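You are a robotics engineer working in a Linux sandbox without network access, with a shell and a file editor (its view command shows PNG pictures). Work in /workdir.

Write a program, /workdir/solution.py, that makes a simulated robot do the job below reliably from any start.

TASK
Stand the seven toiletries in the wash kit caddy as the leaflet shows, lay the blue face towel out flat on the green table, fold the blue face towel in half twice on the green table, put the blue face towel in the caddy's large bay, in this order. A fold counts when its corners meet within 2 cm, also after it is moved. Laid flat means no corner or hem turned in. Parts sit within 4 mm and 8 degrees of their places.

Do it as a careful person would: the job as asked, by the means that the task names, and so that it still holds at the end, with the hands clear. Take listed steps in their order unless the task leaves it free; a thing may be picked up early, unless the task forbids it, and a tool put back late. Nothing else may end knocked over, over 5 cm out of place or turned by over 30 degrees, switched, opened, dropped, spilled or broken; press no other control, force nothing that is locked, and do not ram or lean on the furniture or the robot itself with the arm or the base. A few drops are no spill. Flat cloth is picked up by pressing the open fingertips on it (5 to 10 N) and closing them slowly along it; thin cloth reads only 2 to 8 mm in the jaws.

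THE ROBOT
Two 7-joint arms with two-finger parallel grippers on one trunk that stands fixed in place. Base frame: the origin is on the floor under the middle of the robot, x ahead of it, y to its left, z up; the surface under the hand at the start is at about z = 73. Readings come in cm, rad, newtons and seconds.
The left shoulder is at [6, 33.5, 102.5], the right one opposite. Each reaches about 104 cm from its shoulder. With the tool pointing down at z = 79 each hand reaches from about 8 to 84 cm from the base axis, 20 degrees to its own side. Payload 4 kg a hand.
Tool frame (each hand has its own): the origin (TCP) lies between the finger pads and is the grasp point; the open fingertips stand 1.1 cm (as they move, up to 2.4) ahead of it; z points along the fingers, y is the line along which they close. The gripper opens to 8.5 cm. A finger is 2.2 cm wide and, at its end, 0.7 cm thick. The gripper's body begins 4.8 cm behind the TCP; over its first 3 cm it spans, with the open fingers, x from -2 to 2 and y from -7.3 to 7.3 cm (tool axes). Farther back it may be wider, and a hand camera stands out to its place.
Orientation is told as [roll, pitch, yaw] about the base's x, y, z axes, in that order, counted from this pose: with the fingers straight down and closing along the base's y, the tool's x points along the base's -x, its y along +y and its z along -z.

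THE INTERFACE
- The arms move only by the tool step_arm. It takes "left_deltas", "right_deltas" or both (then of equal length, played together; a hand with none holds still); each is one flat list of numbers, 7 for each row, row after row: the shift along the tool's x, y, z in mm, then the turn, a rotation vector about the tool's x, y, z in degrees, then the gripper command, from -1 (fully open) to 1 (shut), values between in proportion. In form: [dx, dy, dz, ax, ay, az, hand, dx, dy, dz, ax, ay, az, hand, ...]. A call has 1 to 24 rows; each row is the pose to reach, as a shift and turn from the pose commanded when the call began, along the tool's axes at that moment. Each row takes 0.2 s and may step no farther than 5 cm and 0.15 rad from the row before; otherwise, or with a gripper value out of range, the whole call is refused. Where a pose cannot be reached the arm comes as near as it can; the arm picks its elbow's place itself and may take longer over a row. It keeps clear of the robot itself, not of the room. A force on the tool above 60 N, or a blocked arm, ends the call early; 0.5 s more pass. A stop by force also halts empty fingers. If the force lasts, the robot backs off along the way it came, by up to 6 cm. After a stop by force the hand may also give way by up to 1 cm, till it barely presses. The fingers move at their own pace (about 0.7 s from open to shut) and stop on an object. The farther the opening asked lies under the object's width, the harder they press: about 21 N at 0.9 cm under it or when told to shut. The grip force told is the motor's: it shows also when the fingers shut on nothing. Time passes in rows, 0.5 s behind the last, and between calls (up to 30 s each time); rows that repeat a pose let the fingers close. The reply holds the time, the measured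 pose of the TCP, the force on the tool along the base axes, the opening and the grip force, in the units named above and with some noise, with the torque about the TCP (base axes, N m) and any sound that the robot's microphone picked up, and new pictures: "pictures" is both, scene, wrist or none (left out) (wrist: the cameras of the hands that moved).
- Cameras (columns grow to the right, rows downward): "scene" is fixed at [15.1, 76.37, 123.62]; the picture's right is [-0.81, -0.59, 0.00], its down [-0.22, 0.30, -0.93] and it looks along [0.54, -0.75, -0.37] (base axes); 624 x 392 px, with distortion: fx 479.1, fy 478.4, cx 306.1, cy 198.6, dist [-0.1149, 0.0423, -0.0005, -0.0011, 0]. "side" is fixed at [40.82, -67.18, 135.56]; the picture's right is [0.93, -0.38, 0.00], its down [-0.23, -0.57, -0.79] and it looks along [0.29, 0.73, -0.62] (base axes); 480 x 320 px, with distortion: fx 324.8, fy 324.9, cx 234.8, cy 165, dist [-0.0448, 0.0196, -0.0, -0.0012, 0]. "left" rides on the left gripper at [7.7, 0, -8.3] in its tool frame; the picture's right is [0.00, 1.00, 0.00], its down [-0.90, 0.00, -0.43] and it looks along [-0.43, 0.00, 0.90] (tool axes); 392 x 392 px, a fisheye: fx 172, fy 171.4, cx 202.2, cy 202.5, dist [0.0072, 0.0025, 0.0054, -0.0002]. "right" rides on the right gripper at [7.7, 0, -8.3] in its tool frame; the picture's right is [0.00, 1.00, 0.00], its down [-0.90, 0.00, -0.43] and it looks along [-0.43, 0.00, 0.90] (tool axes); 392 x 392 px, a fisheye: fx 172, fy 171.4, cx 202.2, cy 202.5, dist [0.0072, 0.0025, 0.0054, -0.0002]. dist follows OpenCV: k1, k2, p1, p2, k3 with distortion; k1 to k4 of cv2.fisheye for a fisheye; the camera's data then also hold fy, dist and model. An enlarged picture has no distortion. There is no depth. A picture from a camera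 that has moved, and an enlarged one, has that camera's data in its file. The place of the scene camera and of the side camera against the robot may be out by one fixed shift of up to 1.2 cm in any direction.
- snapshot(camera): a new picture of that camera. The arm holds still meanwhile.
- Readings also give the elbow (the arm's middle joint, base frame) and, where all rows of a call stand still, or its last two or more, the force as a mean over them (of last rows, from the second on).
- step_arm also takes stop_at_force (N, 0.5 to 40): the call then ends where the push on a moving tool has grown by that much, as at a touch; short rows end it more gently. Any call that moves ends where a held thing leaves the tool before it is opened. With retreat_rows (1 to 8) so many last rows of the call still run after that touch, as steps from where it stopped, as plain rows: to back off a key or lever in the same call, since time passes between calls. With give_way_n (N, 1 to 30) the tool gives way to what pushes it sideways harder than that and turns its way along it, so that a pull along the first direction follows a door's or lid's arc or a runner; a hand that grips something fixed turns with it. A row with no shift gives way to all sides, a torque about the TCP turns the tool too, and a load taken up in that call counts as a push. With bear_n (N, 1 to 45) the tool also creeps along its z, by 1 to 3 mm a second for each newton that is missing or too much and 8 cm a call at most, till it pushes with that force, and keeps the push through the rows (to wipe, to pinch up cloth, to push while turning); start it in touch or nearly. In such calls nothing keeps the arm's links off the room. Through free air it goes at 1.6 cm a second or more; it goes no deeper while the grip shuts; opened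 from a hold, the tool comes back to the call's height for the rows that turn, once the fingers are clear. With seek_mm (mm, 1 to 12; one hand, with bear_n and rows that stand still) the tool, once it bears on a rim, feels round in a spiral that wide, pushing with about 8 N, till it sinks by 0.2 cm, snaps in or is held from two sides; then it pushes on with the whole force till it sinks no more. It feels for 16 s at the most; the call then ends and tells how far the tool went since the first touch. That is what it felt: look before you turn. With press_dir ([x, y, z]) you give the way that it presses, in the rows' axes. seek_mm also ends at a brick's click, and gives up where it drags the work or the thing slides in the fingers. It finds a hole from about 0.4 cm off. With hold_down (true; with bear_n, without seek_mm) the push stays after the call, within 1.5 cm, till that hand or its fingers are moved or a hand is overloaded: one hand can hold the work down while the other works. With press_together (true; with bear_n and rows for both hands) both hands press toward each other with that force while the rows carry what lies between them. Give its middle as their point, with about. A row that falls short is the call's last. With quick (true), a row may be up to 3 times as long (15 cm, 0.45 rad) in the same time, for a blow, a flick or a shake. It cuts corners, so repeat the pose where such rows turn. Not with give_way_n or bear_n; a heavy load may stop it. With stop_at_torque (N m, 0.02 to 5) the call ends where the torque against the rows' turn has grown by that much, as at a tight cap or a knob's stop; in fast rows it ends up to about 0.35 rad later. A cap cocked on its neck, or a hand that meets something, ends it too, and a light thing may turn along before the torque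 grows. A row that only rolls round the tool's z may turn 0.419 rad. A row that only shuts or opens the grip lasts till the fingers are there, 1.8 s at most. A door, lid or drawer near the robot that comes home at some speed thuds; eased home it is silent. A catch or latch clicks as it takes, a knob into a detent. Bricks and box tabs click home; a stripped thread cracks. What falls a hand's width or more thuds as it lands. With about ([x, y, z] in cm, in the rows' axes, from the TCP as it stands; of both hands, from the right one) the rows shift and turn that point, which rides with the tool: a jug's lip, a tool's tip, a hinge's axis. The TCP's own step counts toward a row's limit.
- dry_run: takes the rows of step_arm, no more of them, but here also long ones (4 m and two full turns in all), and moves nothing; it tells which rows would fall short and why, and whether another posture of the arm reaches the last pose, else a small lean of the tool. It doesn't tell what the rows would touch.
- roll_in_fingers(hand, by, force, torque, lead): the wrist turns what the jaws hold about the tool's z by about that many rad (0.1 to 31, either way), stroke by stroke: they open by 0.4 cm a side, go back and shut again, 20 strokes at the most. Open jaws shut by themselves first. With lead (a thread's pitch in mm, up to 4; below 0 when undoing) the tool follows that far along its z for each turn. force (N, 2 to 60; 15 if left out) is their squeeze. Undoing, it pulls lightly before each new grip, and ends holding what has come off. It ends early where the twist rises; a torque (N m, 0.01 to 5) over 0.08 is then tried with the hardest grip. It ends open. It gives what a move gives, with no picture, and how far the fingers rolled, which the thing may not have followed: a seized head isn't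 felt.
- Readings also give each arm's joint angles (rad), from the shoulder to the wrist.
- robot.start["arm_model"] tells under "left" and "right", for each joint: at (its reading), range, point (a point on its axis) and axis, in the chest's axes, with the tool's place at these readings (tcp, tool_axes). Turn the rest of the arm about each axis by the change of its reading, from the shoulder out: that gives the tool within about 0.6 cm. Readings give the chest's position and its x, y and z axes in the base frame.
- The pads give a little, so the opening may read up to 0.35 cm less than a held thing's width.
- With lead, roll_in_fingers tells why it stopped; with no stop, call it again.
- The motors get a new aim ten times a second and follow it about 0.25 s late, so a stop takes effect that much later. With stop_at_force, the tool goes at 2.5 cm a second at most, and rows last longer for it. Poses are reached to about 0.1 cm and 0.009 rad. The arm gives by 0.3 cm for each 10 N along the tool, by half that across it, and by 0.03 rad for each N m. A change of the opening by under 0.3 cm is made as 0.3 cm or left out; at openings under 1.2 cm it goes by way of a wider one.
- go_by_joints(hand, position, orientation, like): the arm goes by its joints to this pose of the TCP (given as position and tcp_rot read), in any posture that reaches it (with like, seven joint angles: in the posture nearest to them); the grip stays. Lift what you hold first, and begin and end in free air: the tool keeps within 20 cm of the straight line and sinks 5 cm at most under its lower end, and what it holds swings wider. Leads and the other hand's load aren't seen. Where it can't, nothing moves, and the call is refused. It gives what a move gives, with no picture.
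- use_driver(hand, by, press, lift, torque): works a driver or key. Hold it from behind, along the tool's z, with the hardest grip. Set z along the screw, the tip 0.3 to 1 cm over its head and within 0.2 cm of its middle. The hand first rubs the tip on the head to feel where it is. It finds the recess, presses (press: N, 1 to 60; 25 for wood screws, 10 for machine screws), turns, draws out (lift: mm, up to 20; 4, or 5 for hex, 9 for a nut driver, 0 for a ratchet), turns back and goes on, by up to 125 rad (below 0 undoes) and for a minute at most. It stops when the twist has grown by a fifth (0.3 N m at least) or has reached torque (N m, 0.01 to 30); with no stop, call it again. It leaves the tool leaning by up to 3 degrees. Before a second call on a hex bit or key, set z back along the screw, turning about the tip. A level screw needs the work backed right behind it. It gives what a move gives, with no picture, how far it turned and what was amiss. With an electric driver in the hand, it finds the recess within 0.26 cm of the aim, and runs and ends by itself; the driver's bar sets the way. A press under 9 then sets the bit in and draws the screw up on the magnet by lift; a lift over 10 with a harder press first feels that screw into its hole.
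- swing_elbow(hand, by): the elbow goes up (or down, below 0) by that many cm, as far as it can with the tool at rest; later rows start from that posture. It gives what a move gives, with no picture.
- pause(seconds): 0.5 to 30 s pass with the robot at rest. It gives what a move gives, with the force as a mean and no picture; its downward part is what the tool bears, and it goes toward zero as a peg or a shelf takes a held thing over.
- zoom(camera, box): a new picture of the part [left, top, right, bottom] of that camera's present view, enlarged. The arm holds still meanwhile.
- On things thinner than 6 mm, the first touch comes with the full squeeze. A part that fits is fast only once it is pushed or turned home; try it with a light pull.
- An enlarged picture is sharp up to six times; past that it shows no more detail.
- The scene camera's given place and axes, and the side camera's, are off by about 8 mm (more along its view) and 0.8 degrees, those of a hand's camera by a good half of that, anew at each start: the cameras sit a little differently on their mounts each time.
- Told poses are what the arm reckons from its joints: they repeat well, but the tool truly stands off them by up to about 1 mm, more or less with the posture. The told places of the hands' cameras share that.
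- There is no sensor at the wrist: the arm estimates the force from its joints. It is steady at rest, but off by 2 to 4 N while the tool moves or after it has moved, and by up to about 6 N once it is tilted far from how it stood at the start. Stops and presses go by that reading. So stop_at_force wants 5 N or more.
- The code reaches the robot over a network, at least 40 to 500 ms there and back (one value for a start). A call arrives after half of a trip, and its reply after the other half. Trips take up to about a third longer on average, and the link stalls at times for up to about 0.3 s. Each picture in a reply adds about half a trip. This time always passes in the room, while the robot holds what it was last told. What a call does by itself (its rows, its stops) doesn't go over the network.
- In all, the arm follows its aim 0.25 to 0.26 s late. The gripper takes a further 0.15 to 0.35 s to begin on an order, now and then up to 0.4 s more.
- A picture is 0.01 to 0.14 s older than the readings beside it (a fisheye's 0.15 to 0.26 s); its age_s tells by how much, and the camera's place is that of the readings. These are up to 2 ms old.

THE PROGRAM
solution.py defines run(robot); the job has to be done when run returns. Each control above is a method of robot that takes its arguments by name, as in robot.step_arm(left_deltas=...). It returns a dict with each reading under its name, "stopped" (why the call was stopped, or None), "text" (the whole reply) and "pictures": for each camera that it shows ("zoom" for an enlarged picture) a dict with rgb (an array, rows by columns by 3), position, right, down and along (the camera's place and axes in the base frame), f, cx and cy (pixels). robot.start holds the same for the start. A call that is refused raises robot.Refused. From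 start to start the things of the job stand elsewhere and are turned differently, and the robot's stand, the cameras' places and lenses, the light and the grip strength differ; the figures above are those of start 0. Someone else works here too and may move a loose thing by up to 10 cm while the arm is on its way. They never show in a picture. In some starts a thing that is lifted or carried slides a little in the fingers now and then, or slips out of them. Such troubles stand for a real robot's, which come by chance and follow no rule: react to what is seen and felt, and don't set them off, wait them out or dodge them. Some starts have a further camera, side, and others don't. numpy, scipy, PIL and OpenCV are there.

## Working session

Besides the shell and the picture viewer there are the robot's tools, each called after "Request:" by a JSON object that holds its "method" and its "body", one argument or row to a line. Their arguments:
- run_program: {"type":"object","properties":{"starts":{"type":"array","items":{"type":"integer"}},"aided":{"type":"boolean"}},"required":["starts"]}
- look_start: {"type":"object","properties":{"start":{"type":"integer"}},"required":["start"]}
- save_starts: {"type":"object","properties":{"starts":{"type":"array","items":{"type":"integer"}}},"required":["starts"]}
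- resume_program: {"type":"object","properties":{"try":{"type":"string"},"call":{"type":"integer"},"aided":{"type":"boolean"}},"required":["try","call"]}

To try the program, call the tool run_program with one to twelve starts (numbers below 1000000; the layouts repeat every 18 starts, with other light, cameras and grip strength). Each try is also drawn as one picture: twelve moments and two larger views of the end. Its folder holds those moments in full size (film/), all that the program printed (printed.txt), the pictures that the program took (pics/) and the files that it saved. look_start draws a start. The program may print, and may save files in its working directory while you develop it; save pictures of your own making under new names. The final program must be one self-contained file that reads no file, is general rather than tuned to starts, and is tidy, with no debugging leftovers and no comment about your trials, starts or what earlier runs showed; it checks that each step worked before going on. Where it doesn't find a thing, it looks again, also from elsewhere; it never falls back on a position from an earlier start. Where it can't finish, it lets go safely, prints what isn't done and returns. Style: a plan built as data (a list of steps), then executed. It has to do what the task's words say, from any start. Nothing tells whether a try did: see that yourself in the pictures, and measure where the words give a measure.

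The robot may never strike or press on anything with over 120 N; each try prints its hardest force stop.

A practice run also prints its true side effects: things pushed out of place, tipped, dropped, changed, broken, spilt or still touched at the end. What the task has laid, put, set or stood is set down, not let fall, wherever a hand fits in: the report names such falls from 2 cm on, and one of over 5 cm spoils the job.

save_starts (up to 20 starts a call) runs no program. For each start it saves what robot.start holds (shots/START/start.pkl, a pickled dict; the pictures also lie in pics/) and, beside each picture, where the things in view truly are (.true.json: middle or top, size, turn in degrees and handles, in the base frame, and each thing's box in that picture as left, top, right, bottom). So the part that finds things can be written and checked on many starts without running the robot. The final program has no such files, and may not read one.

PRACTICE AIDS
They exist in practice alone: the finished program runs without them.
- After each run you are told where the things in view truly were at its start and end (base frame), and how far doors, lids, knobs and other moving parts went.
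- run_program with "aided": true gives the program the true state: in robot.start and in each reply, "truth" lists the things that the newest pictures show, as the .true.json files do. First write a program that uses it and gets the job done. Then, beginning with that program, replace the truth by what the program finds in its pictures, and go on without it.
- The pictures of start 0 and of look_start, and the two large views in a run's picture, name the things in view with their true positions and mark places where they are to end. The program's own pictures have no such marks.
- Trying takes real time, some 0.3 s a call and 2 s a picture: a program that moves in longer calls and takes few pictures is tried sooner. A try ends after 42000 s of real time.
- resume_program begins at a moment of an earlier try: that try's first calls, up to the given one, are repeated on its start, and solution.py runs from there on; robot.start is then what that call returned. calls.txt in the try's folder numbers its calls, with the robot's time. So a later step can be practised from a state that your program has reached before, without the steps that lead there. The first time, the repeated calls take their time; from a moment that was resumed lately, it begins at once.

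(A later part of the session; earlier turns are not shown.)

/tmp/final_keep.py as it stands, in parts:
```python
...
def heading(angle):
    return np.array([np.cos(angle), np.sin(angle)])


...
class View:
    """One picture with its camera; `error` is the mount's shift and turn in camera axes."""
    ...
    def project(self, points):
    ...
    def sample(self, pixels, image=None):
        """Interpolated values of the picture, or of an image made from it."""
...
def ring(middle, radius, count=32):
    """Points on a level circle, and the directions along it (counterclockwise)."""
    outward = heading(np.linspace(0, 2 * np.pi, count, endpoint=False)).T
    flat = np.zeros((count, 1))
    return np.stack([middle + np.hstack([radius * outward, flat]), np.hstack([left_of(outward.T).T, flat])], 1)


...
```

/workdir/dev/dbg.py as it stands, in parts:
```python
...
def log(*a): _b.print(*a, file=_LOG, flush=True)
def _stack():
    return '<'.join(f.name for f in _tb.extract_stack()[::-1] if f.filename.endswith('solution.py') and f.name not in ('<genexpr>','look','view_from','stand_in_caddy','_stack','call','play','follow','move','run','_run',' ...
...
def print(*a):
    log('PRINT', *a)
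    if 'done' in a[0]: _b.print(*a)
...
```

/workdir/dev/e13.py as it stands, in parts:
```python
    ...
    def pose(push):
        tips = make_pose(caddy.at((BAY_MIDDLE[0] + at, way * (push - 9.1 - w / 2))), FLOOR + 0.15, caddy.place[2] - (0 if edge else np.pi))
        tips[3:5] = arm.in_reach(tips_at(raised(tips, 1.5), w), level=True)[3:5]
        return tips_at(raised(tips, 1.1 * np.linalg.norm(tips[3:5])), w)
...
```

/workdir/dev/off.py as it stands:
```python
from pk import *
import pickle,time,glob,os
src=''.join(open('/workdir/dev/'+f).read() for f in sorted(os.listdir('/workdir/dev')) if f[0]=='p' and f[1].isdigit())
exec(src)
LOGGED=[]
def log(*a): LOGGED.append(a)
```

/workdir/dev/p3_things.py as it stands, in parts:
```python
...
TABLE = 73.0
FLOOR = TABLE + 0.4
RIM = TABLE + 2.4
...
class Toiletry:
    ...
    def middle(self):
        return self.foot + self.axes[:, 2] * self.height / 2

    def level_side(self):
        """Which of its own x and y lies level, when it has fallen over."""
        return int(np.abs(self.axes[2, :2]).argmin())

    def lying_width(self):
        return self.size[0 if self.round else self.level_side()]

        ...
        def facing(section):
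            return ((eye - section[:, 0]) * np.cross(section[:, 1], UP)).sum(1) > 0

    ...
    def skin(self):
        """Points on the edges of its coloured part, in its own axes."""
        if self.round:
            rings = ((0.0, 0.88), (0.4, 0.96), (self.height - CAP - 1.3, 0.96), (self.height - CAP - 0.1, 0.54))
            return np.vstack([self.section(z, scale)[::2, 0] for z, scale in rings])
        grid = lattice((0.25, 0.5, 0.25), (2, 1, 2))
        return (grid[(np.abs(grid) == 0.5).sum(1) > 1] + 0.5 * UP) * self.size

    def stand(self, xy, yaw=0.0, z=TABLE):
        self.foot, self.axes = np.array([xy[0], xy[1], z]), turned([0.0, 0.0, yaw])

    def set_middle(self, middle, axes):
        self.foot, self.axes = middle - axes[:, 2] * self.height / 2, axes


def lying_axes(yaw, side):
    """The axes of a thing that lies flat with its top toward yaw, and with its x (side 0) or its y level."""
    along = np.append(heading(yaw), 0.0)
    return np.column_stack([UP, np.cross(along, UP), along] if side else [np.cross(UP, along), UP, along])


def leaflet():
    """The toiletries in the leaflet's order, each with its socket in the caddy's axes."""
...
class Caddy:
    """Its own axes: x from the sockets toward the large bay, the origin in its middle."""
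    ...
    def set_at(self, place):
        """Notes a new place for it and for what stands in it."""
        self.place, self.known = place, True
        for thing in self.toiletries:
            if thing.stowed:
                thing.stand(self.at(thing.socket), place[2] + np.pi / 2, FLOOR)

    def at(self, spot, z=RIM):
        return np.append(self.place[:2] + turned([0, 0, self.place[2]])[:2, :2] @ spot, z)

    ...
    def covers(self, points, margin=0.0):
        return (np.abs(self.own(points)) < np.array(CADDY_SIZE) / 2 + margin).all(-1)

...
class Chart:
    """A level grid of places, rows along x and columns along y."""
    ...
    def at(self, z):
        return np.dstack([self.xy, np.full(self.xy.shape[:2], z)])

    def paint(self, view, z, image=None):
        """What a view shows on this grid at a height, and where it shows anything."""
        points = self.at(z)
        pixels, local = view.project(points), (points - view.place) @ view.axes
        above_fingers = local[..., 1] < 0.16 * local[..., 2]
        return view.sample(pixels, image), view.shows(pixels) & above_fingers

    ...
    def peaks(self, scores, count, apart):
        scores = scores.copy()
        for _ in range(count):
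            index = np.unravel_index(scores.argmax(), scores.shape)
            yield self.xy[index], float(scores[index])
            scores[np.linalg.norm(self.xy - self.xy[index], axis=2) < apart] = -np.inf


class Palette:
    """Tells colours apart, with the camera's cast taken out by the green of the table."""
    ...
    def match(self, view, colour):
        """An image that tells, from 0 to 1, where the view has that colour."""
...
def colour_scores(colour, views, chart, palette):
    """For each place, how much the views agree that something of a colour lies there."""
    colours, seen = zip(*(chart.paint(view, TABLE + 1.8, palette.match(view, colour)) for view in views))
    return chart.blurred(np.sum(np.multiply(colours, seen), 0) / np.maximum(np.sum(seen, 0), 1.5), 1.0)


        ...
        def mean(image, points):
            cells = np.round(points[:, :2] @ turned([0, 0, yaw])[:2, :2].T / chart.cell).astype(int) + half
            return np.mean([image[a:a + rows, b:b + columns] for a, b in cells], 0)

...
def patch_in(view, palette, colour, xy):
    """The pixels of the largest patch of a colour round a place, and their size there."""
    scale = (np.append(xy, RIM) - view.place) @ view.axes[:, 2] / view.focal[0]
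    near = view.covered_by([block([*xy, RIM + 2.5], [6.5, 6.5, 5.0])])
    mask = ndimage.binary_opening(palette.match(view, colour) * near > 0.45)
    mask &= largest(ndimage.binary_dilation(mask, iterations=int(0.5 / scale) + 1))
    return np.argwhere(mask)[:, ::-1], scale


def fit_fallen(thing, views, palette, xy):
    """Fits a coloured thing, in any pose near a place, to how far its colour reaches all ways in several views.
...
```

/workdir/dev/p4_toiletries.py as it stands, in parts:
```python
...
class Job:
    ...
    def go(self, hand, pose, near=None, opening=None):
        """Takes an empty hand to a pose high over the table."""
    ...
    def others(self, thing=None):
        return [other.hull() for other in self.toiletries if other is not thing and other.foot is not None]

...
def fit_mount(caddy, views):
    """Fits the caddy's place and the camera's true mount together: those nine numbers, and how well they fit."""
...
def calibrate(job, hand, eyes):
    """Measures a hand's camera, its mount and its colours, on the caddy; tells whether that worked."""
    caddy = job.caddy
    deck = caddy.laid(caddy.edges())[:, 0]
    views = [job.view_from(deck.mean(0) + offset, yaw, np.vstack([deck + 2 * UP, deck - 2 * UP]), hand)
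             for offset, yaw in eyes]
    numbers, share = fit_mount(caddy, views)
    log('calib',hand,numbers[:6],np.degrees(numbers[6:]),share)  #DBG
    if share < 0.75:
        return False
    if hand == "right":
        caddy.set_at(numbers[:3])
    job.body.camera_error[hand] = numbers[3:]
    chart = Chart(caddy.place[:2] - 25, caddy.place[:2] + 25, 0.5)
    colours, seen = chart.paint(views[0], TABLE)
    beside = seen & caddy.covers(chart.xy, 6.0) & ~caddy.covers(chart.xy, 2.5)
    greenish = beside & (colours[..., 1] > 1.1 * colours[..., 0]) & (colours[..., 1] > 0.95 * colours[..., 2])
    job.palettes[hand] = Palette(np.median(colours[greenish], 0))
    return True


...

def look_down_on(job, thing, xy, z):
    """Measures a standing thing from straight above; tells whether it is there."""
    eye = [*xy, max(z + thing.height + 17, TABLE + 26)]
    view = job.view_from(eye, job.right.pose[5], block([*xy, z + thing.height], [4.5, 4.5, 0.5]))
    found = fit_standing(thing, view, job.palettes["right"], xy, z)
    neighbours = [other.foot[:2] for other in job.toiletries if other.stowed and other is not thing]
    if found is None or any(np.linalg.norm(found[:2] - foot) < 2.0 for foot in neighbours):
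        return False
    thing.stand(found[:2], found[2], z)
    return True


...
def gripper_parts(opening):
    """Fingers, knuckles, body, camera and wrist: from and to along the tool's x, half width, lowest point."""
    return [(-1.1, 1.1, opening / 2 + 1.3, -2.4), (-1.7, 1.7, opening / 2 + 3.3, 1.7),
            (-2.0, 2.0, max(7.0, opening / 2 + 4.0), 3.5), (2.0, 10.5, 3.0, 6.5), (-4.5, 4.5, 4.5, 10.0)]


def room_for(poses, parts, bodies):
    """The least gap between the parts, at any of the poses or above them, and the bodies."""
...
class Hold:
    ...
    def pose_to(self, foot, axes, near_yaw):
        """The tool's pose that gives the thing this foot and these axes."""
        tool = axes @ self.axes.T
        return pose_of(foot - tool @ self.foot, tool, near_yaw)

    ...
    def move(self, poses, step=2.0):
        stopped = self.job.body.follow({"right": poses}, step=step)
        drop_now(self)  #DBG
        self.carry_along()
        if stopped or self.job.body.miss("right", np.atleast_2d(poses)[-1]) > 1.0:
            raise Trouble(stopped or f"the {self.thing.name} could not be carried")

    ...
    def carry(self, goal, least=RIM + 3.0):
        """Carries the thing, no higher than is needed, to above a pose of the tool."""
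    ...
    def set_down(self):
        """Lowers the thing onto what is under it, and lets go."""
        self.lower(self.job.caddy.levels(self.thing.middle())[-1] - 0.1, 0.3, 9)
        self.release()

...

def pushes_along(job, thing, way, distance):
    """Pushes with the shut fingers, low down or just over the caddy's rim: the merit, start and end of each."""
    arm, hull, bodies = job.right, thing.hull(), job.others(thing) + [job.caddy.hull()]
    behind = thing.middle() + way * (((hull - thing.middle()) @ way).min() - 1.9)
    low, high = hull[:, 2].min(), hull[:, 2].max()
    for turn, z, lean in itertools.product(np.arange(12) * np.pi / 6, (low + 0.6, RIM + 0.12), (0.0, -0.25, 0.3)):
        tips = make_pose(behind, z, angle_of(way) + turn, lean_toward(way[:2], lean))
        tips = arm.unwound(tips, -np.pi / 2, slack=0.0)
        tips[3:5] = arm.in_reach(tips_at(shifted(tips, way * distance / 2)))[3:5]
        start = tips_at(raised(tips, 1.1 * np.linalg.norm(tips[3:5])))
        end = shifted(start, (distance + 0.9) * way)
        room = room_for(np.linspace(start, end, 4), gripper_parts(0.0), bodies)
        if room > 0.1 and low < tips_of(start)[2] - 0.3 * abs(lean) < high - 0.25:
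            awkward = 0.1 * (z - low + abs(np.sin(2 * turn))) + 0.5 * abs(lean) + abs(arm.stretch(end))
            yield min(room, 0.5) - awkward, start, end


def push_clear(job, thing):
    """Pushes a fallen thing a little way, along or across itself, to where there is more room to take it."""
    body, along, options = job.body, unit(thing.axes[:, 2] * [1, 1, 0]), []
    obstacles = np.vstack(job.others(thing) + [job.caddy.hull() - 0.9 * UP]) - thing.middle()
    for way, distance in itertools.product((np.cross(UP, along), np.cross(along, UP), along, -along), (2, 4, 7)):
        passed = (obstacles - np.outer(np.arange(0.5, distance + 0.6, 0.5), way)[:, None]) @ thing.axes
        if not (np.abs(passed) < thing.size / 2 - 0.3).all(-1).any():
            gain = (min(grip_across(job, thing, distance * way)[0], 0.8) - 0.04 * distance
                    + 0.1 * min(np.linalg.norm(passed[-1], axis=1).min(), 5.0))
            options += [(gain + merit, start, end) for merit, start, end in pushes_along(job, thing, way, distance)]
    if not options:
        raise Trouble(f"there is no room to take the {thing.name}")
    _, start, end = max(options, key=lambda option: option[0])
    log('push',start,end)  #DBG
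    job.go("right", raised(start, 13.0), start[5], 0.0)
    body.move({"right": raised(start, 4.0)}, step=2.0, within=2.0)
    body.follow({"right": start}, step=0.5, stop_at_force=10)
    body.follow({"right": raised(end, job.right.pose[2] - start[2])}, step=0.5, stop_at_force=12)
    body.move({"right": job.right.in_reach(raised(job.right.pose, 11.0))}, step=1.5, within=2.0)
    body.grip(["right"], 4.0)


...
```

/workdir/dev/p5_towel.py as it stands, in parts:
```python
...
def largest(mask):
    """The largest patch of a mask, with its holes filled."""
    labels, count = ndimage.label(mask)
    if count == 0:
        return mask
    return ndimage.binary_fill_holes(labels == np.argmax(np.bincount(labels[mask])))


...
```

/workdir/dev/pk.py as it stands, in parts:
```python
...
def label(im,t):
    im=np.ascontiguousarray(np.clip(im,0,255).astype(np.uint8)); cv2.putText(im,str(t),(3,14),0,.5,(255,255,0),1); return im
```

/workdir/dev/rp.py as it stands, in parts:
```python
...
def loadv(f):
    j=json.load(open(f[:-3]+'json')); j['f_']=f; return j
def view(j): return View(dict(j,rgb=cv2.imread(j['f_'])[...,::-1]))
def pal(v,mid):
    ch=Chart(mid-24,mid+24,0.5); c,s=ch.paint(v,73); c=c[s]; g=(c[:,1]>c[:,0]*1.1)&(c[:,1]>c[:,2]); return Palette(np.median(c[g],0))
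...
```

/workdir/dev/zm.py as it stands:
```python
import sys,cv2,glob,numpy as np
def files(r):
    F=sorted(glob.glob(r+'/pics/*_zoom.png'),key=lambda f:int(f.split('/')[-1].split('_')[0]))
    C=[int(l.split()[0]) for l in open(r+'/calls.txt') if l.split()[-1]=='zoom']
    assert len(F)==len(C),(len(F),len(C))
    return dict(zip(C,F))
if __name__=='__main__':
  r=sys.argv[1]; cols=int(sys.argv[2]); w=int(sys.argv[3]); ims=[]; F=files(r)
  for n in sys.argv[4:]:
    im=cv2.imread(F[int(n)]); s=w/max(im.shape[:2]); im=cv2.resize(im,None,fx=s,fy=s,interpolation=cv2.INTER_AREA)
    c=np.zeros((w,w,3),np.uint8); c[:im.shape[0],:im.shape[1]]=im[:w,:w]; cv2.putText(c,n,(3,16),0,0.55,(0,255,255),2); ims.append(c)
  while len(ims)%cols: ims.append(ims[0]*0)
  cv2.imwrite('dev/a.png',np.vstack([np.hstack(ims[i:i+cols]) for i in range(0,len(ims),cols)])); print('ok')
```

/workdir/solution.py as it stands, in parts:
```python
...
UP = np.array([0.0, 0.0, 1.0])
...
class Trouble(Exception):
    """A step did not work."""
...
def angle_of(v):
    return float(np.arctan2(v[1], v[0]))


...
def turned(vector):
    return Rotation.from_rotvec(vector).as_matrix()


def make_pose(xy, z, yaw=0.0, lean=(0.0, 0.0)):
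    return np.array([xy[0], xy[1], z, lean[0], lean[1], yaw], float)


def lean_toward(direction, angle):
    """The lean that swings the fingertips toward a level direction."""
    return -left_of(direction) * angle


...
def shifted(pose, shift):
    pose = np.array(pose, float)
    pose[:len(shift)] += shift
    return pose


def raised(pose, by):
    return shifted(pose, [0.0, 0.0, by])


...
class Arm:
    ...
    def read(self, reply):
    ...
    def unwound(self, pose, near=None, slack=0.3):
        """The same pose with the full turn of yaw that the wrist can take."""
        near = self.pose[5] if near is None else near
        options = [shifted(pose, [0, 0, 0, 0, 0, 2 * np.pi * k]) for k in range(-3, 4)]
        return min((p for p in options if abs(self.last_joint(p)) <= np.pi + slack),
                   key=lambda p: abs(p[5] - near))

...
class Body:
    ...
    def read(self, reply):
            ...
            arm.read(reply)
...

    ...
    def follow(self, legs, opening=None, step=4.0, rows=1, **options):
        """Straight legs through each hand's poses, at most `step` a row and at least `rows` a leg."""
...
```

```bash
cd /workdir/dev && cat > t41.py <<'E'
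from rp import *
from zm import files
np.set_printoptions(precision=2)
F=files('/workdir/runs/033_start412')
V=lambda n:view(loadv(F[n]))
P=pal(V(199),np.array([60.,-30]))
print(P.gain)
thing=leaflet()[3]
for ns in ((162,165,168,172),(182,185,188,192),(208,211,214,218),(238,241,244,248)):
    views=[V(n) for n in ns]; xy=views[0].place[:2]; chart=Chart(xy-13,xy+13,0.25)
    xy,score=next(chart.peaks(colour_scores(thing.colour,views,chart,P),1,1.0))
    LOGGED.clear(); r=fit_fallen(thing,views,P,xy); print(ns,xy,score,LOGGED,[round(len(p)*s*s,1) for p,s in (patch_in(v,P,'orange',xy) for v in views)])
ims=[]
for n in (182,185,188,192,264,271):
    v=V(n); m=P.match(v,'orange')
    a=cv2.resize(np.ascontiguousarray(v.rgb[...,::-1]),(320,320)); b=cv2.resize(np.uint8(np.dstack([m]*3)*255),(320,320)); ims+= [a,b]
cv2.imwrite('a.png',np.vstack([np.hstack(ims[i:i+4]) for i in range(0,12,4)]))
E
python3 t41.py
```

```text
[1.07 1.   1.  ]
(162, 165, 168, 172) [ 69.3  -37.71] 0.5143992304801941 [('fit_fallen', 'lotion bottle', array([ 68.22, -37.48,  73.23]), array([-1.  , -0.02, -0.  ]), np.float64(0.531))] [np.float64(12.1), np.float64(19.0), np.float64(10.2), np.float64(8.9)]
(182, 185, 188, 192) [ 71.25 -37.47] 0.5264459848403931 [('fit_fallen', 'lotion bottle', array([ 70.16, -37.5 ,  74.28]), array([ 1.  , -0.03, -0.07]), np.float64(1.332))] [np.float64(12.6), np.float64(18.6), np.float64(8.3), np.float64(7.2)]
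(208, 211, 214, 218) [ 71.37 -37.72] 0.5045172572135925 [('fit_fallen', 'lotion bottle', array([ 70.51, -37.47,  73.27]), array([-1.  , -0.03,  0.01]), np.float64(1.291))] [np.float64(12.6), np.float64(18.4), np.float64(9.1), np.float64(7.5)]
(238, 241, 244, 248) [ 71.42 -37.67] 0.5115149021148682 [('fit_fallen', 'lotion bottle', array([ 70.52, -37.48,  73.31]), array([-1.  , -0.03,  0.  ]), np.float64(1.298))] [np.float64(12.3), np.float64(18.7), np.float64(8.7), np.float64(7.1)]
```

View /workdir/dev/a.png

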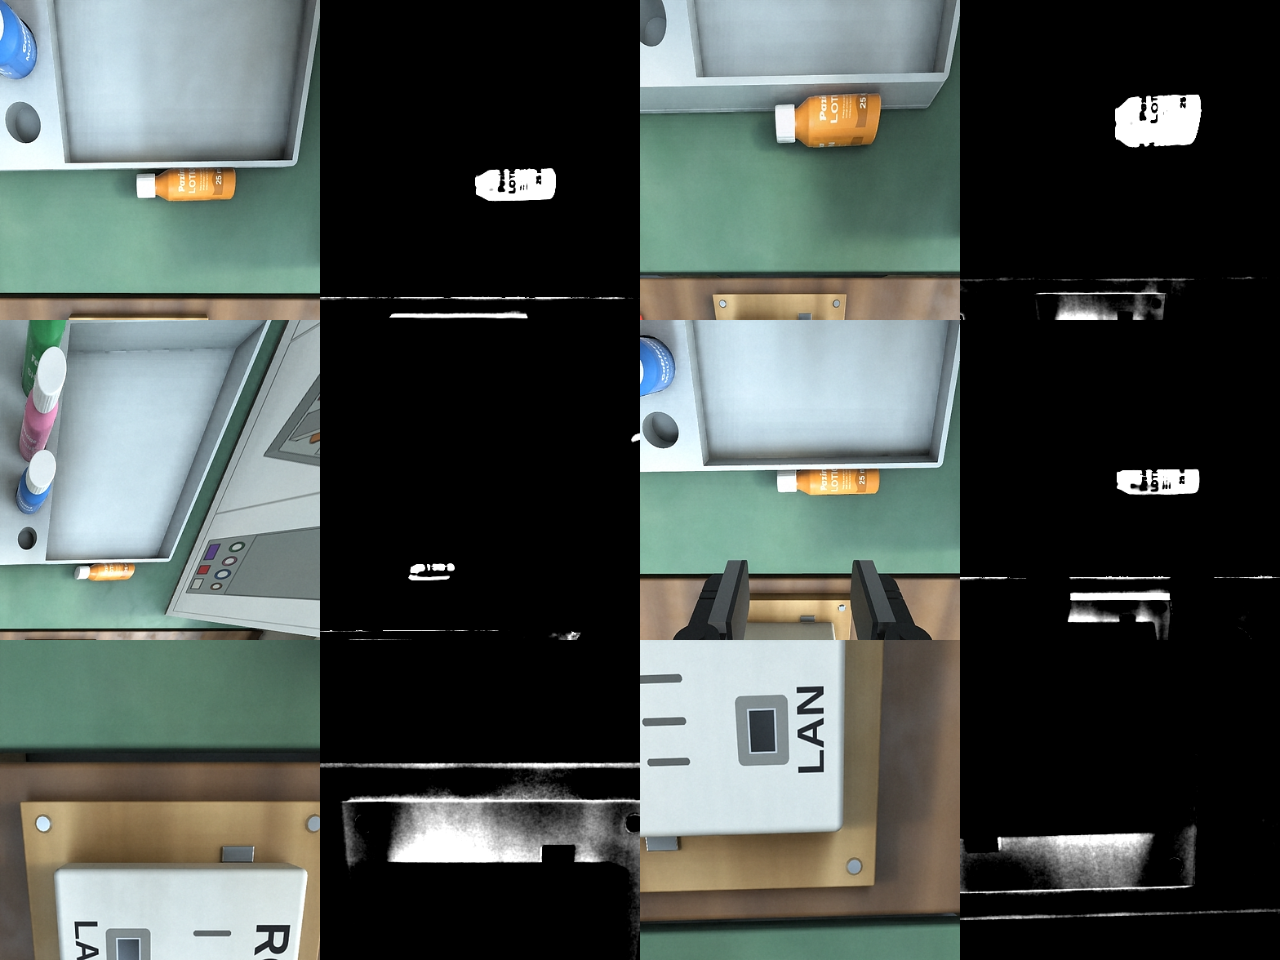

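```bash
cd /workdir/dev && cat > t42.py <<'E'
from rp import *
from zm import files
np.set_printoptions(precision=2)
F=files('/workdir/runs/033_start412'); N=list(F)
T=leaflet(); caddy=Caddy(T); caddy.set_at(np.array([63.7,-26.0,np.radians(1.0)]))
num,share=fit_mount(caddy,[view(loadv(F[n])) for n in N[1:6]]); print(num,share)
caddy.set_at(num[:3])
V=lambda n:View(view(loadv(F[n])).picture,num[3:])
chart = Chart(caddy.place[:2] - 25, caddy.place[:2] + 25, 0.5)
colours, seen = chart.paint(V(N[1]), TABLE)
beside = seen & caddy.covers(chart.xy, 6.0) & ~caddy.covers(chart.xy, 2.5)
greenish = beside & (colours[..., 1] > 1.1 * colours[..., 0]) & (colours[..., 1] > 0.95 * colours[..., 2])
P = Palette(np.median(colours[greenish], 0)); print(P.gain)
thing=T[3]
if __name__=='__main__':
 for ns in ((162,165,168,172),(182,185,188,192),(208,211,214,218),(238,241,244,248)):
    views=[V(n) for n in ns]; xy=views[0].place[:2]; chart=Chart(xy-13,xy+13,0.25)
    xy,score=next(chart.peaks(colour_scores(thing.colour,views,chart,P),1,1.0))
    LOGGED.clear(); r=fit_fallen(thing,views,P,xy); print(ns,xy,score,LOGGED)
    thing.set_middle(np.array([69.3,-37.1,74.2]),lying_axes(np.pi+0.017,0))
    ways=heading(np.arange(20)*np.pi/10)
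    for v in views:
        p,s=patch_in(v,P,'orange',xy)
        print('   ',np.round(((v.project(thing.skin()@thing.axes.T+thing.foot)@ways).max(0)-(p@ways).max(0)-0.5)*s,1))
E
python3 t42.py
```

```text
[ 63.7  -26.03   0.01  -0.22   0.29  -1.08   0.     0.    -0.  ] 0.9450625869262865
[1.08 1.   0.97]
(162, 165, 168, 172) [ 69.33 -37.25] 0.5890831351280212 [('fit_fallen', 'lotion bottle', array([ 68.  , -37.18,  74.3 ]), array([-1.  , -0.02, -0.01]), np.float64(0.232))]
    [ 2.2  2.   1.7  1.2  0.5 -0.2 -0.8 -1.3 -1.8 -2.1 -2.2 -2.1 -1.7 -1.2 -0.6  0.   0.7  1.3  1.8  2.1]
    [ 2.2  1.9  1.6  1.1  0.5 -0.2 -0.8 -1.3 -1.7 -2.  -2.2 -2.1 -1.7 -1.4 -0.7 -0.1  0.5  1.2  1.7  2.1]
    [ 2.3  2.2  1.8  1.2  0.5 -0.2 -0.8 -1.3 -1.6 -1.7 -1.7 -1.6 -1.4 -1.1 -0.6  0.1  0.7  1.4  1.9  2.1]
    [ 2.2  2.1  1.8  1.2  0.6 -0.1 -0.8 -1.3 -1.8 -2.1 -2.3 -2.1 -1.7 -1.2 -0.6  0.3  0.9  1.5  1.9  2.2]
(182, 185, 188, 192) [ 71.28 -37.27] 0.6008720993995667 [('fit_fallen', 'lotion bottle', array([ 70.29, -37.11,  74.22]), array([-1.  , -0.03,  0.01]), np.float64(1.024))]
    [-0.  -0.1 -0.  -0.1 -0.1 -0.1 -0.1 -0.   0.   0.1  0.   0.   0.1  0.  -0.  -0.  -0.1 -0.   0.   0. ]
    [-0.1 -0.1 -0.1 -0.1 -0.1 -0.2 -0.1 -0.1 -0.1 -0.   0.1  0.1  0.1  0.   0.  -0.  -0.1 -0.1 -0.   0. ]
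    [ 0.   0.   0.1 -0.  -0.1 -0.  -0.1  0.   0.2  0.4  0.5  0.6  0.4  0.2 -0.   0.  -0.1 -0.  -0.  -0. ]
    [  2.3  -1.   -4.1  -6.7  -8.7  -9.7 -10.4  -9.7  -8.1  -5.6  -2.7   0.4   3.4   5.8   7.5   8.7   9.    8.5   7.2   5.1]
(208, 211, 214, 218) [ 71.15 -37.26] 0.5988153219223022 [('fit_fallen', 'lotion bottle', array([ 70.29, -37.14,  74.25]), array([-1.  , -0.03,  0.02]), np.float64(1.003))]
    [-0.1 -0.1 -0.1 -0.1 -0.1 -0.1 -0.1 -0.   0.   0.   0.1  0.1  0.1  0.   0.   0.  -0.   0.   0.  -0. ]
    [-0.1 -0.1 -0.1 -0.1 -0.1 -0.1 -0.1 -0.1 -0.1  0.   0.   0.1  0.1  0.   0.  -0.1 -0.2 -0.1 -0.  -0. ]
    [ 0.1  0.1  0.1 -0.  -0.1 -0.1 -0.1  0.   0.2  0.4  0.5  0.5  0.3  0.1 -0.   0.1 -0.1 -0.  -0.  -0. ]
    [  1.   -1.3  -4.2  -6.8  -8.7  -9.8 -10.4  -9.7  -8.   -5.6  -2.5   0.7   3.7   5.9   7.5   8.7   8.5   7.5   5.8   3.5]
(238, 241, 244, 248) [ 71.2  -37.21] 0.6079800128936768 [('fit_fallen', 'lotion bottle', array([ 70.3 , -37.13,  74.24]), array([-1.  , -0.02,  0.01]), np.float64(1.004))]
    [-0.1 -0.1 -0.  -0.  -0.1 -0.1 -0.1 -0.   0.   0.   0.1  0.1  0.1  0.  -0.  -0.  -0.1 -0.   0.  -0. ]
    [-0.1 -0.1 -0.1 -0.1 -0.1 -0.2 -0.1 -0.1 -0.   0.   0.   0.   0.  -0.  -0.  -0.1 -0.2 -0.1 -0.1 -0. ]
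    [-0.   0.   0.  -0.1 -0.1 -0.1 -0.1  0.   0.2  0.4  0.5  0.5  0.4  0.2  0.1  0.1 -0.   0.   0.   0. ]
    [  0.8  -1.5  -4.1  -6.7  -8.7  -9.6 -10.2  -9.4  -7.7  -5.2  -2.2   0.9   3.8   5.9   7.6   8.7   8.5   7.5   5.7   3.3]
```

```bash
cd /workdir; grep -n -A8 "^def largest" dev/p*.py; grep -n "largest(" dev/p*.py; grep -n -A6 "^def ring" dev/p2_edges.py; cat dev/dbg.py; cat dev/e17.py; head -30 dev/e12.py; cat dev/mk.sh dev/final.sh dev/lg.sh
```

```text
dev/p5_towel.py:9:def largest(mask):
dev/p5_towel.py-10-    """The largest patch of a mask, with its holes filled."""
dev/p5_towel.py-11-    labels, count = ndimage.label(mask)
dev/p5_towel.py-12-    if count == 0:
dev/p5_towel.py-13-        return mask
dev/p5_towel.py-14-    return ndimage.binary_fill_holes(labels == np.argmax(np.bincount(labels[mask])))
dev/p5_towel.py-15-
dev/p5_towel.py-16-
dev/p5_towel.py-17-def blue_in(job, hand, view, chart, z):
dev/p3_things.py:366:    mask &= largest(ndimage.binary_dilation(mask, iterations=int(0.5 / scale) + 1))
dev/p5_towel.py:9:def largest(mask):
dev/p5_towel.py:21:    return largest(chart.grown(chart.grown(blue, 0.8), -0.8)), seen
dev/p5_towel.py:33:    return largest(chart.grown(chart.grown(hem | blue, -0.15), 0.15)), seen
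dev/p5_towel.py:116:        job.towel = Shape(chart, largest(np.any(masks, 0) & np.all(np.array(masks) | ~np.array(seen), 0)))
5:def ring(middle, radius, count=32):
6-    """Points on a level circle, and the directions along it (counterclockwise)."""
7-    outward = heading(np.linspace(0, 2 * np.pi, count, endpoint=False)).T
8-    flat = np.zeros((count, 1))
9-    return np.stack([middle + np.hstack([radius * outward, flat]), np.hstack([left_of(outward.T).T, flat])], 1)
10-
11-


# ================= development wrapper =================
import builtins as _b, pickle as _pk, time as _tm, traceback as _tb, sys as _sys, os as _os
np.set_printoptions(precision=2, suppress=True, linewidth=220)
_LOG = open('log.txt', 'w'); TRUTH = {}; _PICS = []; _T0 = _tm.time(); _ST = {'t': 0, 'n': 0}
def log(*a): _b.print(*a, file=_LOG, flush=True)
def _stack():
    return '<'.join(f.name for f in _tb.extract_stack()[::-1] if f.filename.endswith('solution.py') and f.name not in ('<genexpr>','look','view_from','stand_in_caddy','_stack','call','play','follow','move','run','_run','_wrapped','<lambda>'))[:60]
class _Proxy:
    def __init__(s, r):
        s._r = r; s.Refused = r.Refused; s.start = dict(r.start); s._note(r.start, 'start')
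        if 'arm_model' not in s.start: log('no arm model in start')
    def _note(s, r, name):
        for t in r.get('truth') or []: TRUTH[t['name']] = t
        if 't' in r: _ST['t'] = r['t']
        if 'left_position' in r: _ST['read'] = {k: v for k, v in r.items() if k.startswith(('left_', 'right_'))}
        for c, p in (r.get('pictures') or {}).items():
            q = dict(p); q['rgb'] = cv2.imencode('.png', p['rgb'][..., ::-1])[1].tobytes()
            with open('pics.pkl', 'ab') as f: _pk.dump(dict(n=_ST['n'], t=_ST['t'], cam=_ST.get('cam', c) if c == 'zoom' else c, kind=c, by=_stack(), pic=q, truth=dict(TRUTH), read=_ST.get('read'), err={k: v.copy() for k, v in _ST.get('err', {}).items()}), f)
    def __getattr__(s, name):
        def call(**k):
            _ST['n'] += 1; _ST['cam'] = k.get('camera')
            try: r = getattr(s._r, name)(**k)
            except s._r.Refused as e:
                _ST['n'] -= 1; log(f'  REFUSED {name} {_stack()}: {e}'); raise
            s._note(r, name); o = ''
            hs = [h for h in HANDS if h + '_deltas' in k or k.get('hand') == h]
            for h in hs:
                if h + '_position' in r: o += f" {h[0].upper()}{np.array(r[h+'_position'])}{np.degrees(r[h+'_tcp_rot']).round().astype(int)} F{np.round(r[h+'_contact_force']).astype(int)} w{r[h+'_grip_width']} g{r[h+'_grip_force']:.0f} q{np.round(r[h+'_joint angles'],1)}"
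            if name != 'pause': log(f"#{_ST['n']} {_ST['t']:.0f}s {name[:4]} {_stack()}{o}" + (f" STOP {r['stopped'][:90]}" if r.get('stopped') else '') + ''.join(f' SOUND {v}' for kk, v in r.items() if 'sound' in kk or 'heard' in kk))
            return r
        return call
_init = Body.__init__
def _binit(s, r): _init(s, r); _ST['err'] = s.camera_error
Body.__init__ = _binit
def print(*a):
    log('PRINT', *a)
    if 'done' in a[0]: _b.print(*a)
_run = run
def run(robot):
    try: _run(_Proxy(robot))
    except Exception: log(_tb.format_exc()); _b.print("X")
    log('wall', round(_tm.time() - _T0), 'sim', _ST['t'], 'cpu', round(_tm.process_time()))
import re as _re
_m = _re.search(r'start(\d+)', _os.getcwd() + ' '.join(_sys.argv)); _K = int(_m[1]) if _m else _os.getpid()
log('cwd', _os.getcwd(), _K)
def V(name, default):
    v = globals().get('VARIANTS', {}).get(name)
    if v is None: return default
    x = v[0][(_K // v[1]) % len(v[0])]; log('VARIANT', name, x); return x
def _C():
    t = TRUTH.get('blue face towel'); return None if t is None else np.array(t['own_corners'])
def towel_log(job, tag=None):
    if tag == 'hang':
        job.body.robot.snapshot(camera='scene')
    c = _C()
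    if c is None: return
    t = TRUTH['blue face towel']
    log('TOWEL', tag or '', _stack().split('<')[1 if tag else 2][:11], 'c2', c[2], 'd0', c[0]-c[2], 'd1', c[1]-c[2], 'd3', c[3]-c[2], 'top', t['top_z'], 'open', t['lies_open'], 'quad', (np.array(t['corners'])-c[2])[:,:2].ravel(), 'hands', *(np.array(_ST['read'][h+'_position'])-c[2] for h in HANDS), '|')
    if not tag: log('SEEN', (job.towel.corners - c[2, :2]).ravel(), 'sides', job.towel.sides, 'area', round(job.towel.area))
    if tag == 'bay': log('BAYPOS', job.caddy.own(c).ravel() - np.tile(BAY_MIDDLE, 4))
def true_ends(ends):
    c = _C()
    if c is None: return ends
    e = {h: np.linalg.norm(c[:, :2] - p, axis=1) for h, p in ends.items()}
    log('ENDS', {h: (int(v.argmin()), round(float(v.min()), 2)) for h, v in e.items()})
    if globals().get('FALLBACK') and (max(v.min() for v in e.values()) > 1.5 or (e['left'].argmin() - e['right'].argmin()) % 2 == 0):
        log('FALLBACK'); return {'right': c[2, :2], 'left': c[3, :2]}
    return ends
def corner_log(i, found, old):
    c = _C()
    if c is not None: log('CORNER', i, 'moved', found - old, 'err', found - c[i, :2], found - c[3 - i, :2])
def lying_log(thing):
    t = TRUTH.get(thing.name)
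    if t: log('LYING', thing.name, 'err', thing.middle() - t['centre'], 'at', np.array(t['centre']), 'yaw', round(np.degrees(angle_of(thing.axes[:, 2]))), {k: v for k, v in t.items() if k in ('yaw', 'tilt')})
if 'drop_now' not in globals():
    def drop_now(hold): pass

def layers_log(L, w):
    c = _C(); o = ''
    if c is not None:
        y = c[:, :2] @ L.towel.left; x = c[:, :2] @ L.towel.far
        o = 'true A %.2f d %.2f max %.2f' % (y[3] - y.min(), y[3] - y[2], np.linalg.norm(c[:, None, :2] - c[None, :, :2], axis=2).max()) + f' x{(x[[1,0,3]]-x[2]).round(1)} y{(y[[1,0,3]]-y[2]).round(1)}'
    log('LAYERS A %.2f d %.2f W %.2f' % (L.inset, L.shear, w), o)

_DROPS=None
_plan=make_plan
def make_plan(job):
    p=_plan(job)[:16]
    if _K%2==0:
        rng=np.random.default_rng(_K); p[2:9]=[p[2+i] for i in (*(4+rng.permutation(3)),*rng.permutation(4))]
    return p
def drop_now(hold):
    global _DROPS
    job=hold.job; body,arm=job.body,job.right
    if _DROPS is None:
        rng=np.random.default_rng(_K); _DROPS={job.toiletries[i].name:(w,rng.uniform(-1,1,3)) for i,w in zip(rng.choice(7,2*(_K%2),replace=False),rng.choice(['front','home','deck','side'],3,p=[.3,.35,.2,.15]))}
    if hold.thing.name not in _DROPS or 'carry<insert' not in _stack(): return
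    where,r=_DROPS.pop(hold.thing.name); log('INJECT',hold.thing.name,where)
    own=job.caddy.own(hold.taken_at[:2])
    spot={'front':(-17.5+r[0],8*r[1]),'side':(-2+3*r[0],-np.sign(r[1]+.5)*(9.6+2*r[2])),'home':own+.15*(np.array(hold.thing.socket)-own)}.get(where)
    if spot is not None:
        if any(np.linalg.norm(o[:,:2]-job.caddy.at(spot)[:2],axis=1).min()<4 for o in job.others(hold.thing)): spot=own
        hold.carry(np.r_[job.caddy.at(spot)[:2],arm.pose[2:]]); body.follow({'right':raised(arm.pose,-1.5)})
    else: body.follow({'right':shifted(arm.pose,[1.5*r[0],1.5*r[1],0])})
    body.follow({'right':shifted(arm.pose,[0,0,0,*lean_toward(heading(r[2]*np.pi),0.4 if spot is not None else 0.1)])})
    body.grip(['right'],hold.width+1.5,3); body.follow({'right':raised(arm.pose,6.0)}); body.grip(['right'],hold.width-.6,3)

_MODEL={'left': {'at': [0.34872, 0.6154, -0.34348, 0.9252, 0.196, 1.62682, 2.51851], 'range': [[-3.05433, 3.05433], [-2.19911, 2.19911], [-3.05433, 3.05433], [0.03491, 2.53073], [-3.05433, 3.05433], [-2.04204, 2.04204], [-3.05433, 3.05433]], 'point': [[6.0, 33.0, -12.84], [6.18, 33.5, 0.0], [17.81, 29.95, 17.18], [28.86, 25.3, 34.48], [45.4, 12.68, 35.8], [53.99, 6.51, 36.41], [54.0, 6.48, 19.66]], 'axis': [[0.0, 0.0, -1.0], [0.3417, 0.9398, 0.0], [0.5425, -0.1972, 0.8166], [0.5802, 0.7909, -0.1944], [0.8117, -0.5813, 0.0573], [0.5823, 0.813, 0.0001], [0.001, -0.0006, -1.0]], 'slides': [False, False, False, False, False, False, False], 'tcp': [54.01, 6.47, 5.46], 'tool_axes': [[-1.0, -0.0015, -0.001], [-0.0015, 1.0, -0.0006], [0.001, -0.0006, -1.0]]}, 'right': {'at': [-0.83898, 0.58556, -1.51599, 1.53414, 0.58521, 1.57097, 2.47627], 'range': [[-3.05433, 3.05433], [-2.19911, 2.19911], [-3.05433, 3.05433], [0.03491, 2.53073], [-3.05433, 3.05433], [-2.04204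, 2.04204], [-3.05433, 3.05433]], 'point': [[6.0, -33.0, -12.84], [5.6, -33.36, 0.0], [12.9, -42.44, 17.53], [20.34, -50.67, 35.42], [36.4, -37.38, 35.77], [44.72, -30.82, 35.77], [44.71, -30.81, 19.03]], 'axis': [[0.0, 0.0, 1.0], [0.744, 0.6682, 0.0], [-0.3693, 0.4112, -0.8334], [-0.5152, 0.6557, 0.5519], [-0.7864, -0.6177, -0.0002], [-0.6177, 0.7864, -0.0005], [-0.0004, 0.0004, 1.0]], 'slides': [False, False, False, False, False, False, False], 'tcp': [44.72, -30.82, 4.82], 'tool_axes': [[-1.0, -0.0006, -0.0004], [-0.0006, 1.0, -0.0003], [0.0004, -0.0004, -1.0]]}}
def run(robot):
    st=dict(robot.pause(seconds=0.5)); st.update({k:v for k,v in robot.start.items() if k.startswith('chest')})
    st.setdefault('chest position',[0,0,102.47]); st.setdefault('chest axes',np.eye(3)); st['arm_model']=_MODEL
    st['pictures']={h:robot.snapshot(camera=h)['pictures'][h] for h in HANDS}; robot.start=st
    job=Job(robot); body=job.body; arm=job.right
    def see(tag):
        robot.snapshot(camera='right'); robot.snapshot(camera='scene'); c=_C()[[2,1,0,3]]
        _b.print(tag,(c-c[0]).ravel()[3:],'3d',round(np.linalg.norm(c[3]-c[0]),2),'top',TRUTH['blue face towel']['top_z'])
        return c
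    c=see('start')
    def press(xy,to=None,n=6,opening=0.0):
        p=towel_pose(job,'right',xy,FLOOR+3.6,-np.pi)
        job.go('right',raised(p,9),-np.pi,opening); body.move({'right':p},step=2)
        body.follow({'right':raised(p,-2.0)},step=.3,stop_at_force=n); z=arm.pose[2]
        if to is not None: body.follow({'right':shifted(arm.pose,[*(to-xy),0])},step=.3,bear_n=n-2)
        else: body.follow({'right':arm.pose},rows=5,bear_n=n)
        z2=tips_of(arm.pose)[2]
        body.move({'right':raised(arm.pose,9)},step=1); return round(z2-FLOOR,2)
    k=c[3,:2]
    def nudge(at,by,n=6):
        a=k+at; press(a,a+by,n); see((at,by,n))
    nudge([-2,2],[0,-1]); nudge([-2,1],[0,1])
    nudge([-5,3],[0,-1]); nudge([-5,2],[0,1])
    nudge([-4,5],[0,-1]); nudge([-4,4],[0,1])
    nudge([-3,3],[0,-1.5],9); nudge([-3,1.5],[0,1.5],9)
    nudge([-3,3],[0,-1.5],5)
#!/bin/bash
cd /workdir; cat "$@" > solution.py; python3 -m py_compile solution.py; date
#!/bin/bash
cd /workdir; cat dev/p[1-6]_*.py | grep -v '#DBG$' > solution.py; python3 -m py_compile solution.py; python3 dev/lint.py solution.py -u; wc -l solution.py; date
#!/bin/bash
# lg.sh run from to [width]: compact log
awk -v a=$2 -v b=$3 '/^#/{n=substr($1,2)+0} n>=a&&n<=b' runs/$1*/log.txt | sed -E 's/ q\[[^]]*\]//g; s/ +/ /g; s/\[ /[/g; s/np.float64//g; s/array//g; s/<stand_in_caddy//' | cut -c1-${4:-170}
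```

```bash
cd /workdir/dev && cat > t43.py <<'E'
from rp import *
from zm import files
from multiprocessing import Pool
def one(r):
    F=files(r); N=list(F); J={n:loadv(F[n]) for n in N}
    c=np.array(J[N[3]]['position'][:2])+[9,0]
    caddy=Caddy(leaflet()); caddy.set_at(np.r_[c,0])
    chart = Chart(c - 25, c + 25, 0.5); colours, seen = chart.paint(view(J[N[1]]), TABLE)
    beside = seen & caddy.covers(chart.xy, 6.0) & ~caddy.covers(chart.xy, 2.5)
    g = beside & (colours[..., 1] > 1.1 * colours[..., 0]) & (colours[..., 1] > 0.95 * colours[..., 2])
    P = Palette(np.median(colours[g], 0)); out=[]
    for n in N[8:]:
        j=J[n]; p=np.array(j['position'])
        if 98.5<p[2]<101.3 and 560<j['f']<720 and not caddy.covers(p,0.5):
            v=view(j); m=P.match(v,'table')
            out.append((r[-12:],n,*[float(v.sample(v.project(ring([p[0],p[1],TABLE],R)[:,0]),m).mean()) for R in (3.5,4.5)]))
    return out
if __name__=='__main__':
    R=sorted(sum((glob.glob('/workdir/runs/'+a+'_*') for a in '022 023 025 030 032 033'.split()),[]))
    with Pool(4) as p: O=sum(p.map(one,R),[])
    O.sort(key=lambda o:o[3]); print(len(O))
    print([(a[-3:],n,round(x,2),round(y,2)) for a,n,x,y in O if a.endswith('412')][:45:2])
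    print([(a[-3:],n,round(x,2),round(y,2)) for a,n,x,y in O if not a.endswith('412')][:16])
E
time python3 t43.py
```

```text
363
[('412', 271, 0.0, 0.0), ('412', 329, 0.0, 0.0), ('412', 387, 0.0, 0.0), ('412', 546, 0.0, 0.0), ('412', 604, 0.0, 0.0), ('412', 662, 0.0, 0.0), ('412', 568, 0.22, 0.28), ('412', 322, 0.22, 0.28), ('412', 539, 0.22, 0.28), ('412', 293, 0.23, 0.29), ('412', 597, 0.28, 0.34), ('412', 195, 0.46, 0.52), ('412', 251, 0.47, 0.53), ('412', 466, 0.98, 0.96), ('412', 394, 0.84, 0.97), ('412', 119, 0.99, 0.99), ('412', 401, 0.82, 1.0)]
[('381', 146, 0.56, 0.47), ('351', 168, 0.59, 0.59), ('381', 50, 0.99, 0.63), ('306', 50, 0.66, 0.66), ('342', 50, 0.72, 0.66), ('378', 114, 0.66, 0.66), ('396', 112, 0.72, 0.66), ('378', 50, 0.78, 0.66), ('343', 140, 0.72, 0.66), ('378', 249, 0.61, 0.67), ('381', 56, 0.93, 0.67), ('396', 50, 0.78, 0.71), ('353', 110, 0.83, 0.71), ('306', 115, 0.78, 0.72), ('313', 114, 0.78, 0.72), ('342', 117, 0.78, 0.72)]
real	0m5.678s
user	0m7.818s
sys	0m0.365s
```

```bash
cd /workdir && cp dev/p4_toiletries.py dev/old_p4_v32.txt && cp dev/p3_things.py dev/old_p3_v32.txt && python3 - <<'E'
def sub(f,a,b):
    s=open(f).read(); assert s.count(a)==1,(f,a); open(f,'w').write(s.replace(a,b))
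sub('dev/p5_towel.py','''def largest(mask):
    """The largest patch of a mask, with its holes filled."""
    labels, count = ndimage.label(mask)
    if count == 0:
        return mask
    return ndimage.binary_fill_holes(labels == np.argmax(np.bincount(labels[mask])))
''','''def largest(mask, weights=1.0):
    """The patch of a mask with the most weight, with its holes filled."""
    labels, count = ndimage.label(mask)
    if count == 0:
        return mask
    return ndimage.binary_fill_holes(labels == np.argmax(np.bincount(labels[mask], (weights * mask)[mask])))
''')
sub('dev/p3_things.py','''"""The pixels of the largest patch of a colour round a place, and their size there."""''','''"""The pixels of the patch of a colour that lies most at a place, and their size there."""''')
sub('dev/p3_things.py','''    mask &= largest(ndimage.binary_dilation(mask, iterations=int(0.5 / scale) + 1))
''','''    away = scale * np.linalg.norm(np.dstack(np.indices(mask.shape)[::-1]) - view.project([*xy, RIM]), axis=2)
    mask &= largest(ndimage.binary_dilation(mask, iterations=int(0.5 / scale) + 1), np.exp(-(away / 4.0) ** 2))
''')
sub('dev/p4_toiletries.py','''def look_down_on(job, thing, xy, z):''','''def on_green_table(job, view, xy):
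    round_it = view.project(ring([*xy, TABLE], 4.0)[:, 0])
    return view.sample(round_it, job.palettes["right"].match(view, "table")).mean() > 0.2


def look_down_on(job, thing, xy, z):''')
sub('dev/p4_toiletries.py','''        return False
    thing.stand(found[:2], found[2], z)
''','''        return False
    if z == TABLE and not on_green_table(job, view, found[:2]):
        return False
    thing.stand(found[:2], found[2], z)
''')
sub('dev/p4_toiletries.py','''def pushes_along(job, thing, way, distance):''','''def pushes_along(job, thing, facing, way, distance):''')
sub('dev/p4_toiletries.py','''    behind = thing.middle() + way * (((hull - thing.middle()) @ way).min() - 1.9)
''','''    behind = thing.middle() + facing * (((hull - thing.middle()) @ facing).min() - 1.9)
''')
sub('dev/p4_toiletries.py','''angle_of(way) + turn, lean_toward(way[:2], lean))''','''angle_of(facing) + turn, lean_toward(facing[:2], lean))''')
sub('dev/p4_toiletries.py','''    """Pushes a fallen thing a little way, along or across itself, to where there is more room to take it."""''','''    """Pushes a fallen thing a little way, along, across or aslant, to where there is more room to take it."""''')
sub('dev/p4_toiletries.py','''    for way, distance in itertools.product((np.cross(UP, along), np.cross(along, UP), along, -along), (2, 4, 7)):
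''','''    kinds = ((np.cross(UP, along), 0.0), (along, 0.0), (along, 0.45), (along, -0.45))
    for (axis, veer), sign, distance in itertools.product(kinds, (1, -1), (2, 4, 7)):
        way = turned(veer * UP) @ axis * sign
''')
sub('dev/p4_toiletries.py','''            options += [(gain + merit, start, end) for merit, start, end in pushes_along(job, thing, way, distance)]
''','''            options += [(gain + merit, start, end)
                        for merit, start, end in pushes_along(job, thing, sign * axis, way, distance)]
''')
E
cat > dev/e18.py <<'E'

# one toiletry per start is laid (via the bay) against the outside of the caddy's wall
_plan=make_plan
def make_plan(job): return _plan(job)[:16]
_DONE={}
_WHO=['lotion bottle','lotion bottle','lotion bottle','soap box','lotion bottle','toothpaste box','lotion bottle','cologne bottle','lotion bottle','talc box','mouthwash bottle','lotion bottle'][_K%12]
def drop_now(hold):
    job=hold.job; body,arm=job.body,job.right; thing=hold.thing
    if thing.name!=_WHO or 'a' in _DONE or 'carry<insert' not in _stack(): return
    _DONE['a']=1; log('INJECT topple in bay',thing.name)
    hold.carry(np.r_[job.caddy.at((4.5,-4.0))[:2],arm.pose[2:]]); hold.set_down()
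    p=arm.unwound(make_pose(job.caddy.at((4.5,-9.0)),FLOOR+thing.height+1.2,0.0),arm.pose[5])
    job.go('right',raised(p,8),p[5],0.0); body.move({'right':p},step=2); body.follow({'right':shifted(p,[0,7.0,0])},step=.5); body.follow({'right':raised(arm.pose,8)})
    raise Trouble('injected')
_lay=lay_in_bay
def lay_in_bay(job,hold):
    thing,arm,caddy=hold.thing,job.right,job.caddy
    if thing.name!=_WHO or 'b' in _DONE: return _lay(job,hold)
    _DONE['b']=1; rng=np.random.default_rng(_K); body=job.body
    w=thing.lying_width(); opts=[]
    for u in rng.permutation(np.arange(-7,9,1.5)):
        spot=caddy.at((u,-9.9-w/2-2.2),TABLE+thing.size[1-thing.level_side()]/2)
        if all(np.linalg.norm(o.foot[:2]-spot[:2])>9 for o in job.toiletries if o is not thing and not o.stowed and o.foot is not None): break
    for k in (0,1):
        turn=caddy.place[2]+np.pi*k-angle_of(thing.axes[:,2]); axes=turned([0,0,turn])@thing.axes
        g=arm.unwound(hold.pose_to(spot-axes[:,2]*thing.height/2,axes,arm.pose[5]+turn),slack=0.0)
        opts.append((min(room_for([g],gripper_parts(w+1),job.others(thing)),1)-.1*abs(g[5]-arm.pose[5])+.4*rng.random(),g))
    hold.carry(max(opts,key=lambda o:o[0])[1],RIM+1.5); hold.set_down()
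    p=arm.unwound(make_pose(caddy.at((u,-9.9-w-5.0)),TABLE+2.9,caddy.place[2]+np.pi),arm.pose[5],slack=0.0)
    job.go('right',raised(p,12),p[5],0.0); body.move({'right':p},step=2)
    body.follow({'right':np.r_[caddy.at((u,-9.9-w-0.95))[:2],p[2:]]},step=.3); body.follow({'right':[p,raised(p,12)]},step=1.5)
    thing.set_middle(caddy.at((u,-9.9-w/2),TABLE+1.2),thing.axes); thing.patches=[thing.middle()[:2]]
    log('INJECT laid at wall',u); raise Trouble('injected')
E
cd dev && python3 t42.py | grep fit_fallen | cut -c1-200; cd ..; dev/mk.sh dev/p[1-6]_*.py dev/e18.py dev/dbg.py
```

```text
(162, 165, 168, 172) [ 69.33 -37.25] 0.5890831351280212 [('fit_fallen', 'lotion bottle', array([ 68.  , -37.18,  74.3 ]), array([-1.  , -0.02, -0.01]), np.float64(0.232))]
(182, 185, 188, 192) [ 71.28 -37.27] 0.6008720993995667 [('fit_fallen', 'lotion bottle', array([ 70.3 , -37.12,  74.19]), array([-1.  , -0.03, -0.  ]), np.float64(0.278))]
(208, 211, 214, 218) [ 71.15 -37.26] 0.5988153219223022 [('fit_fallen', 'lotion bottle', array([ 70.28, -37.12,  74.22]), array([-1.  , -0.02, -0.01]), np.float64(0.266))]
(238, 241, 244, 248) [ 71.2  -37.21] 0.6079800128936768 [('fit_fallen', 'lotion bottle', array([ 70.3 , -37.14,  74.24]), array([-1.  , -0.02,  0.  ]), np.float64(0.257))]
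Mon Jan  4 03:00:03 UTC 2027
```

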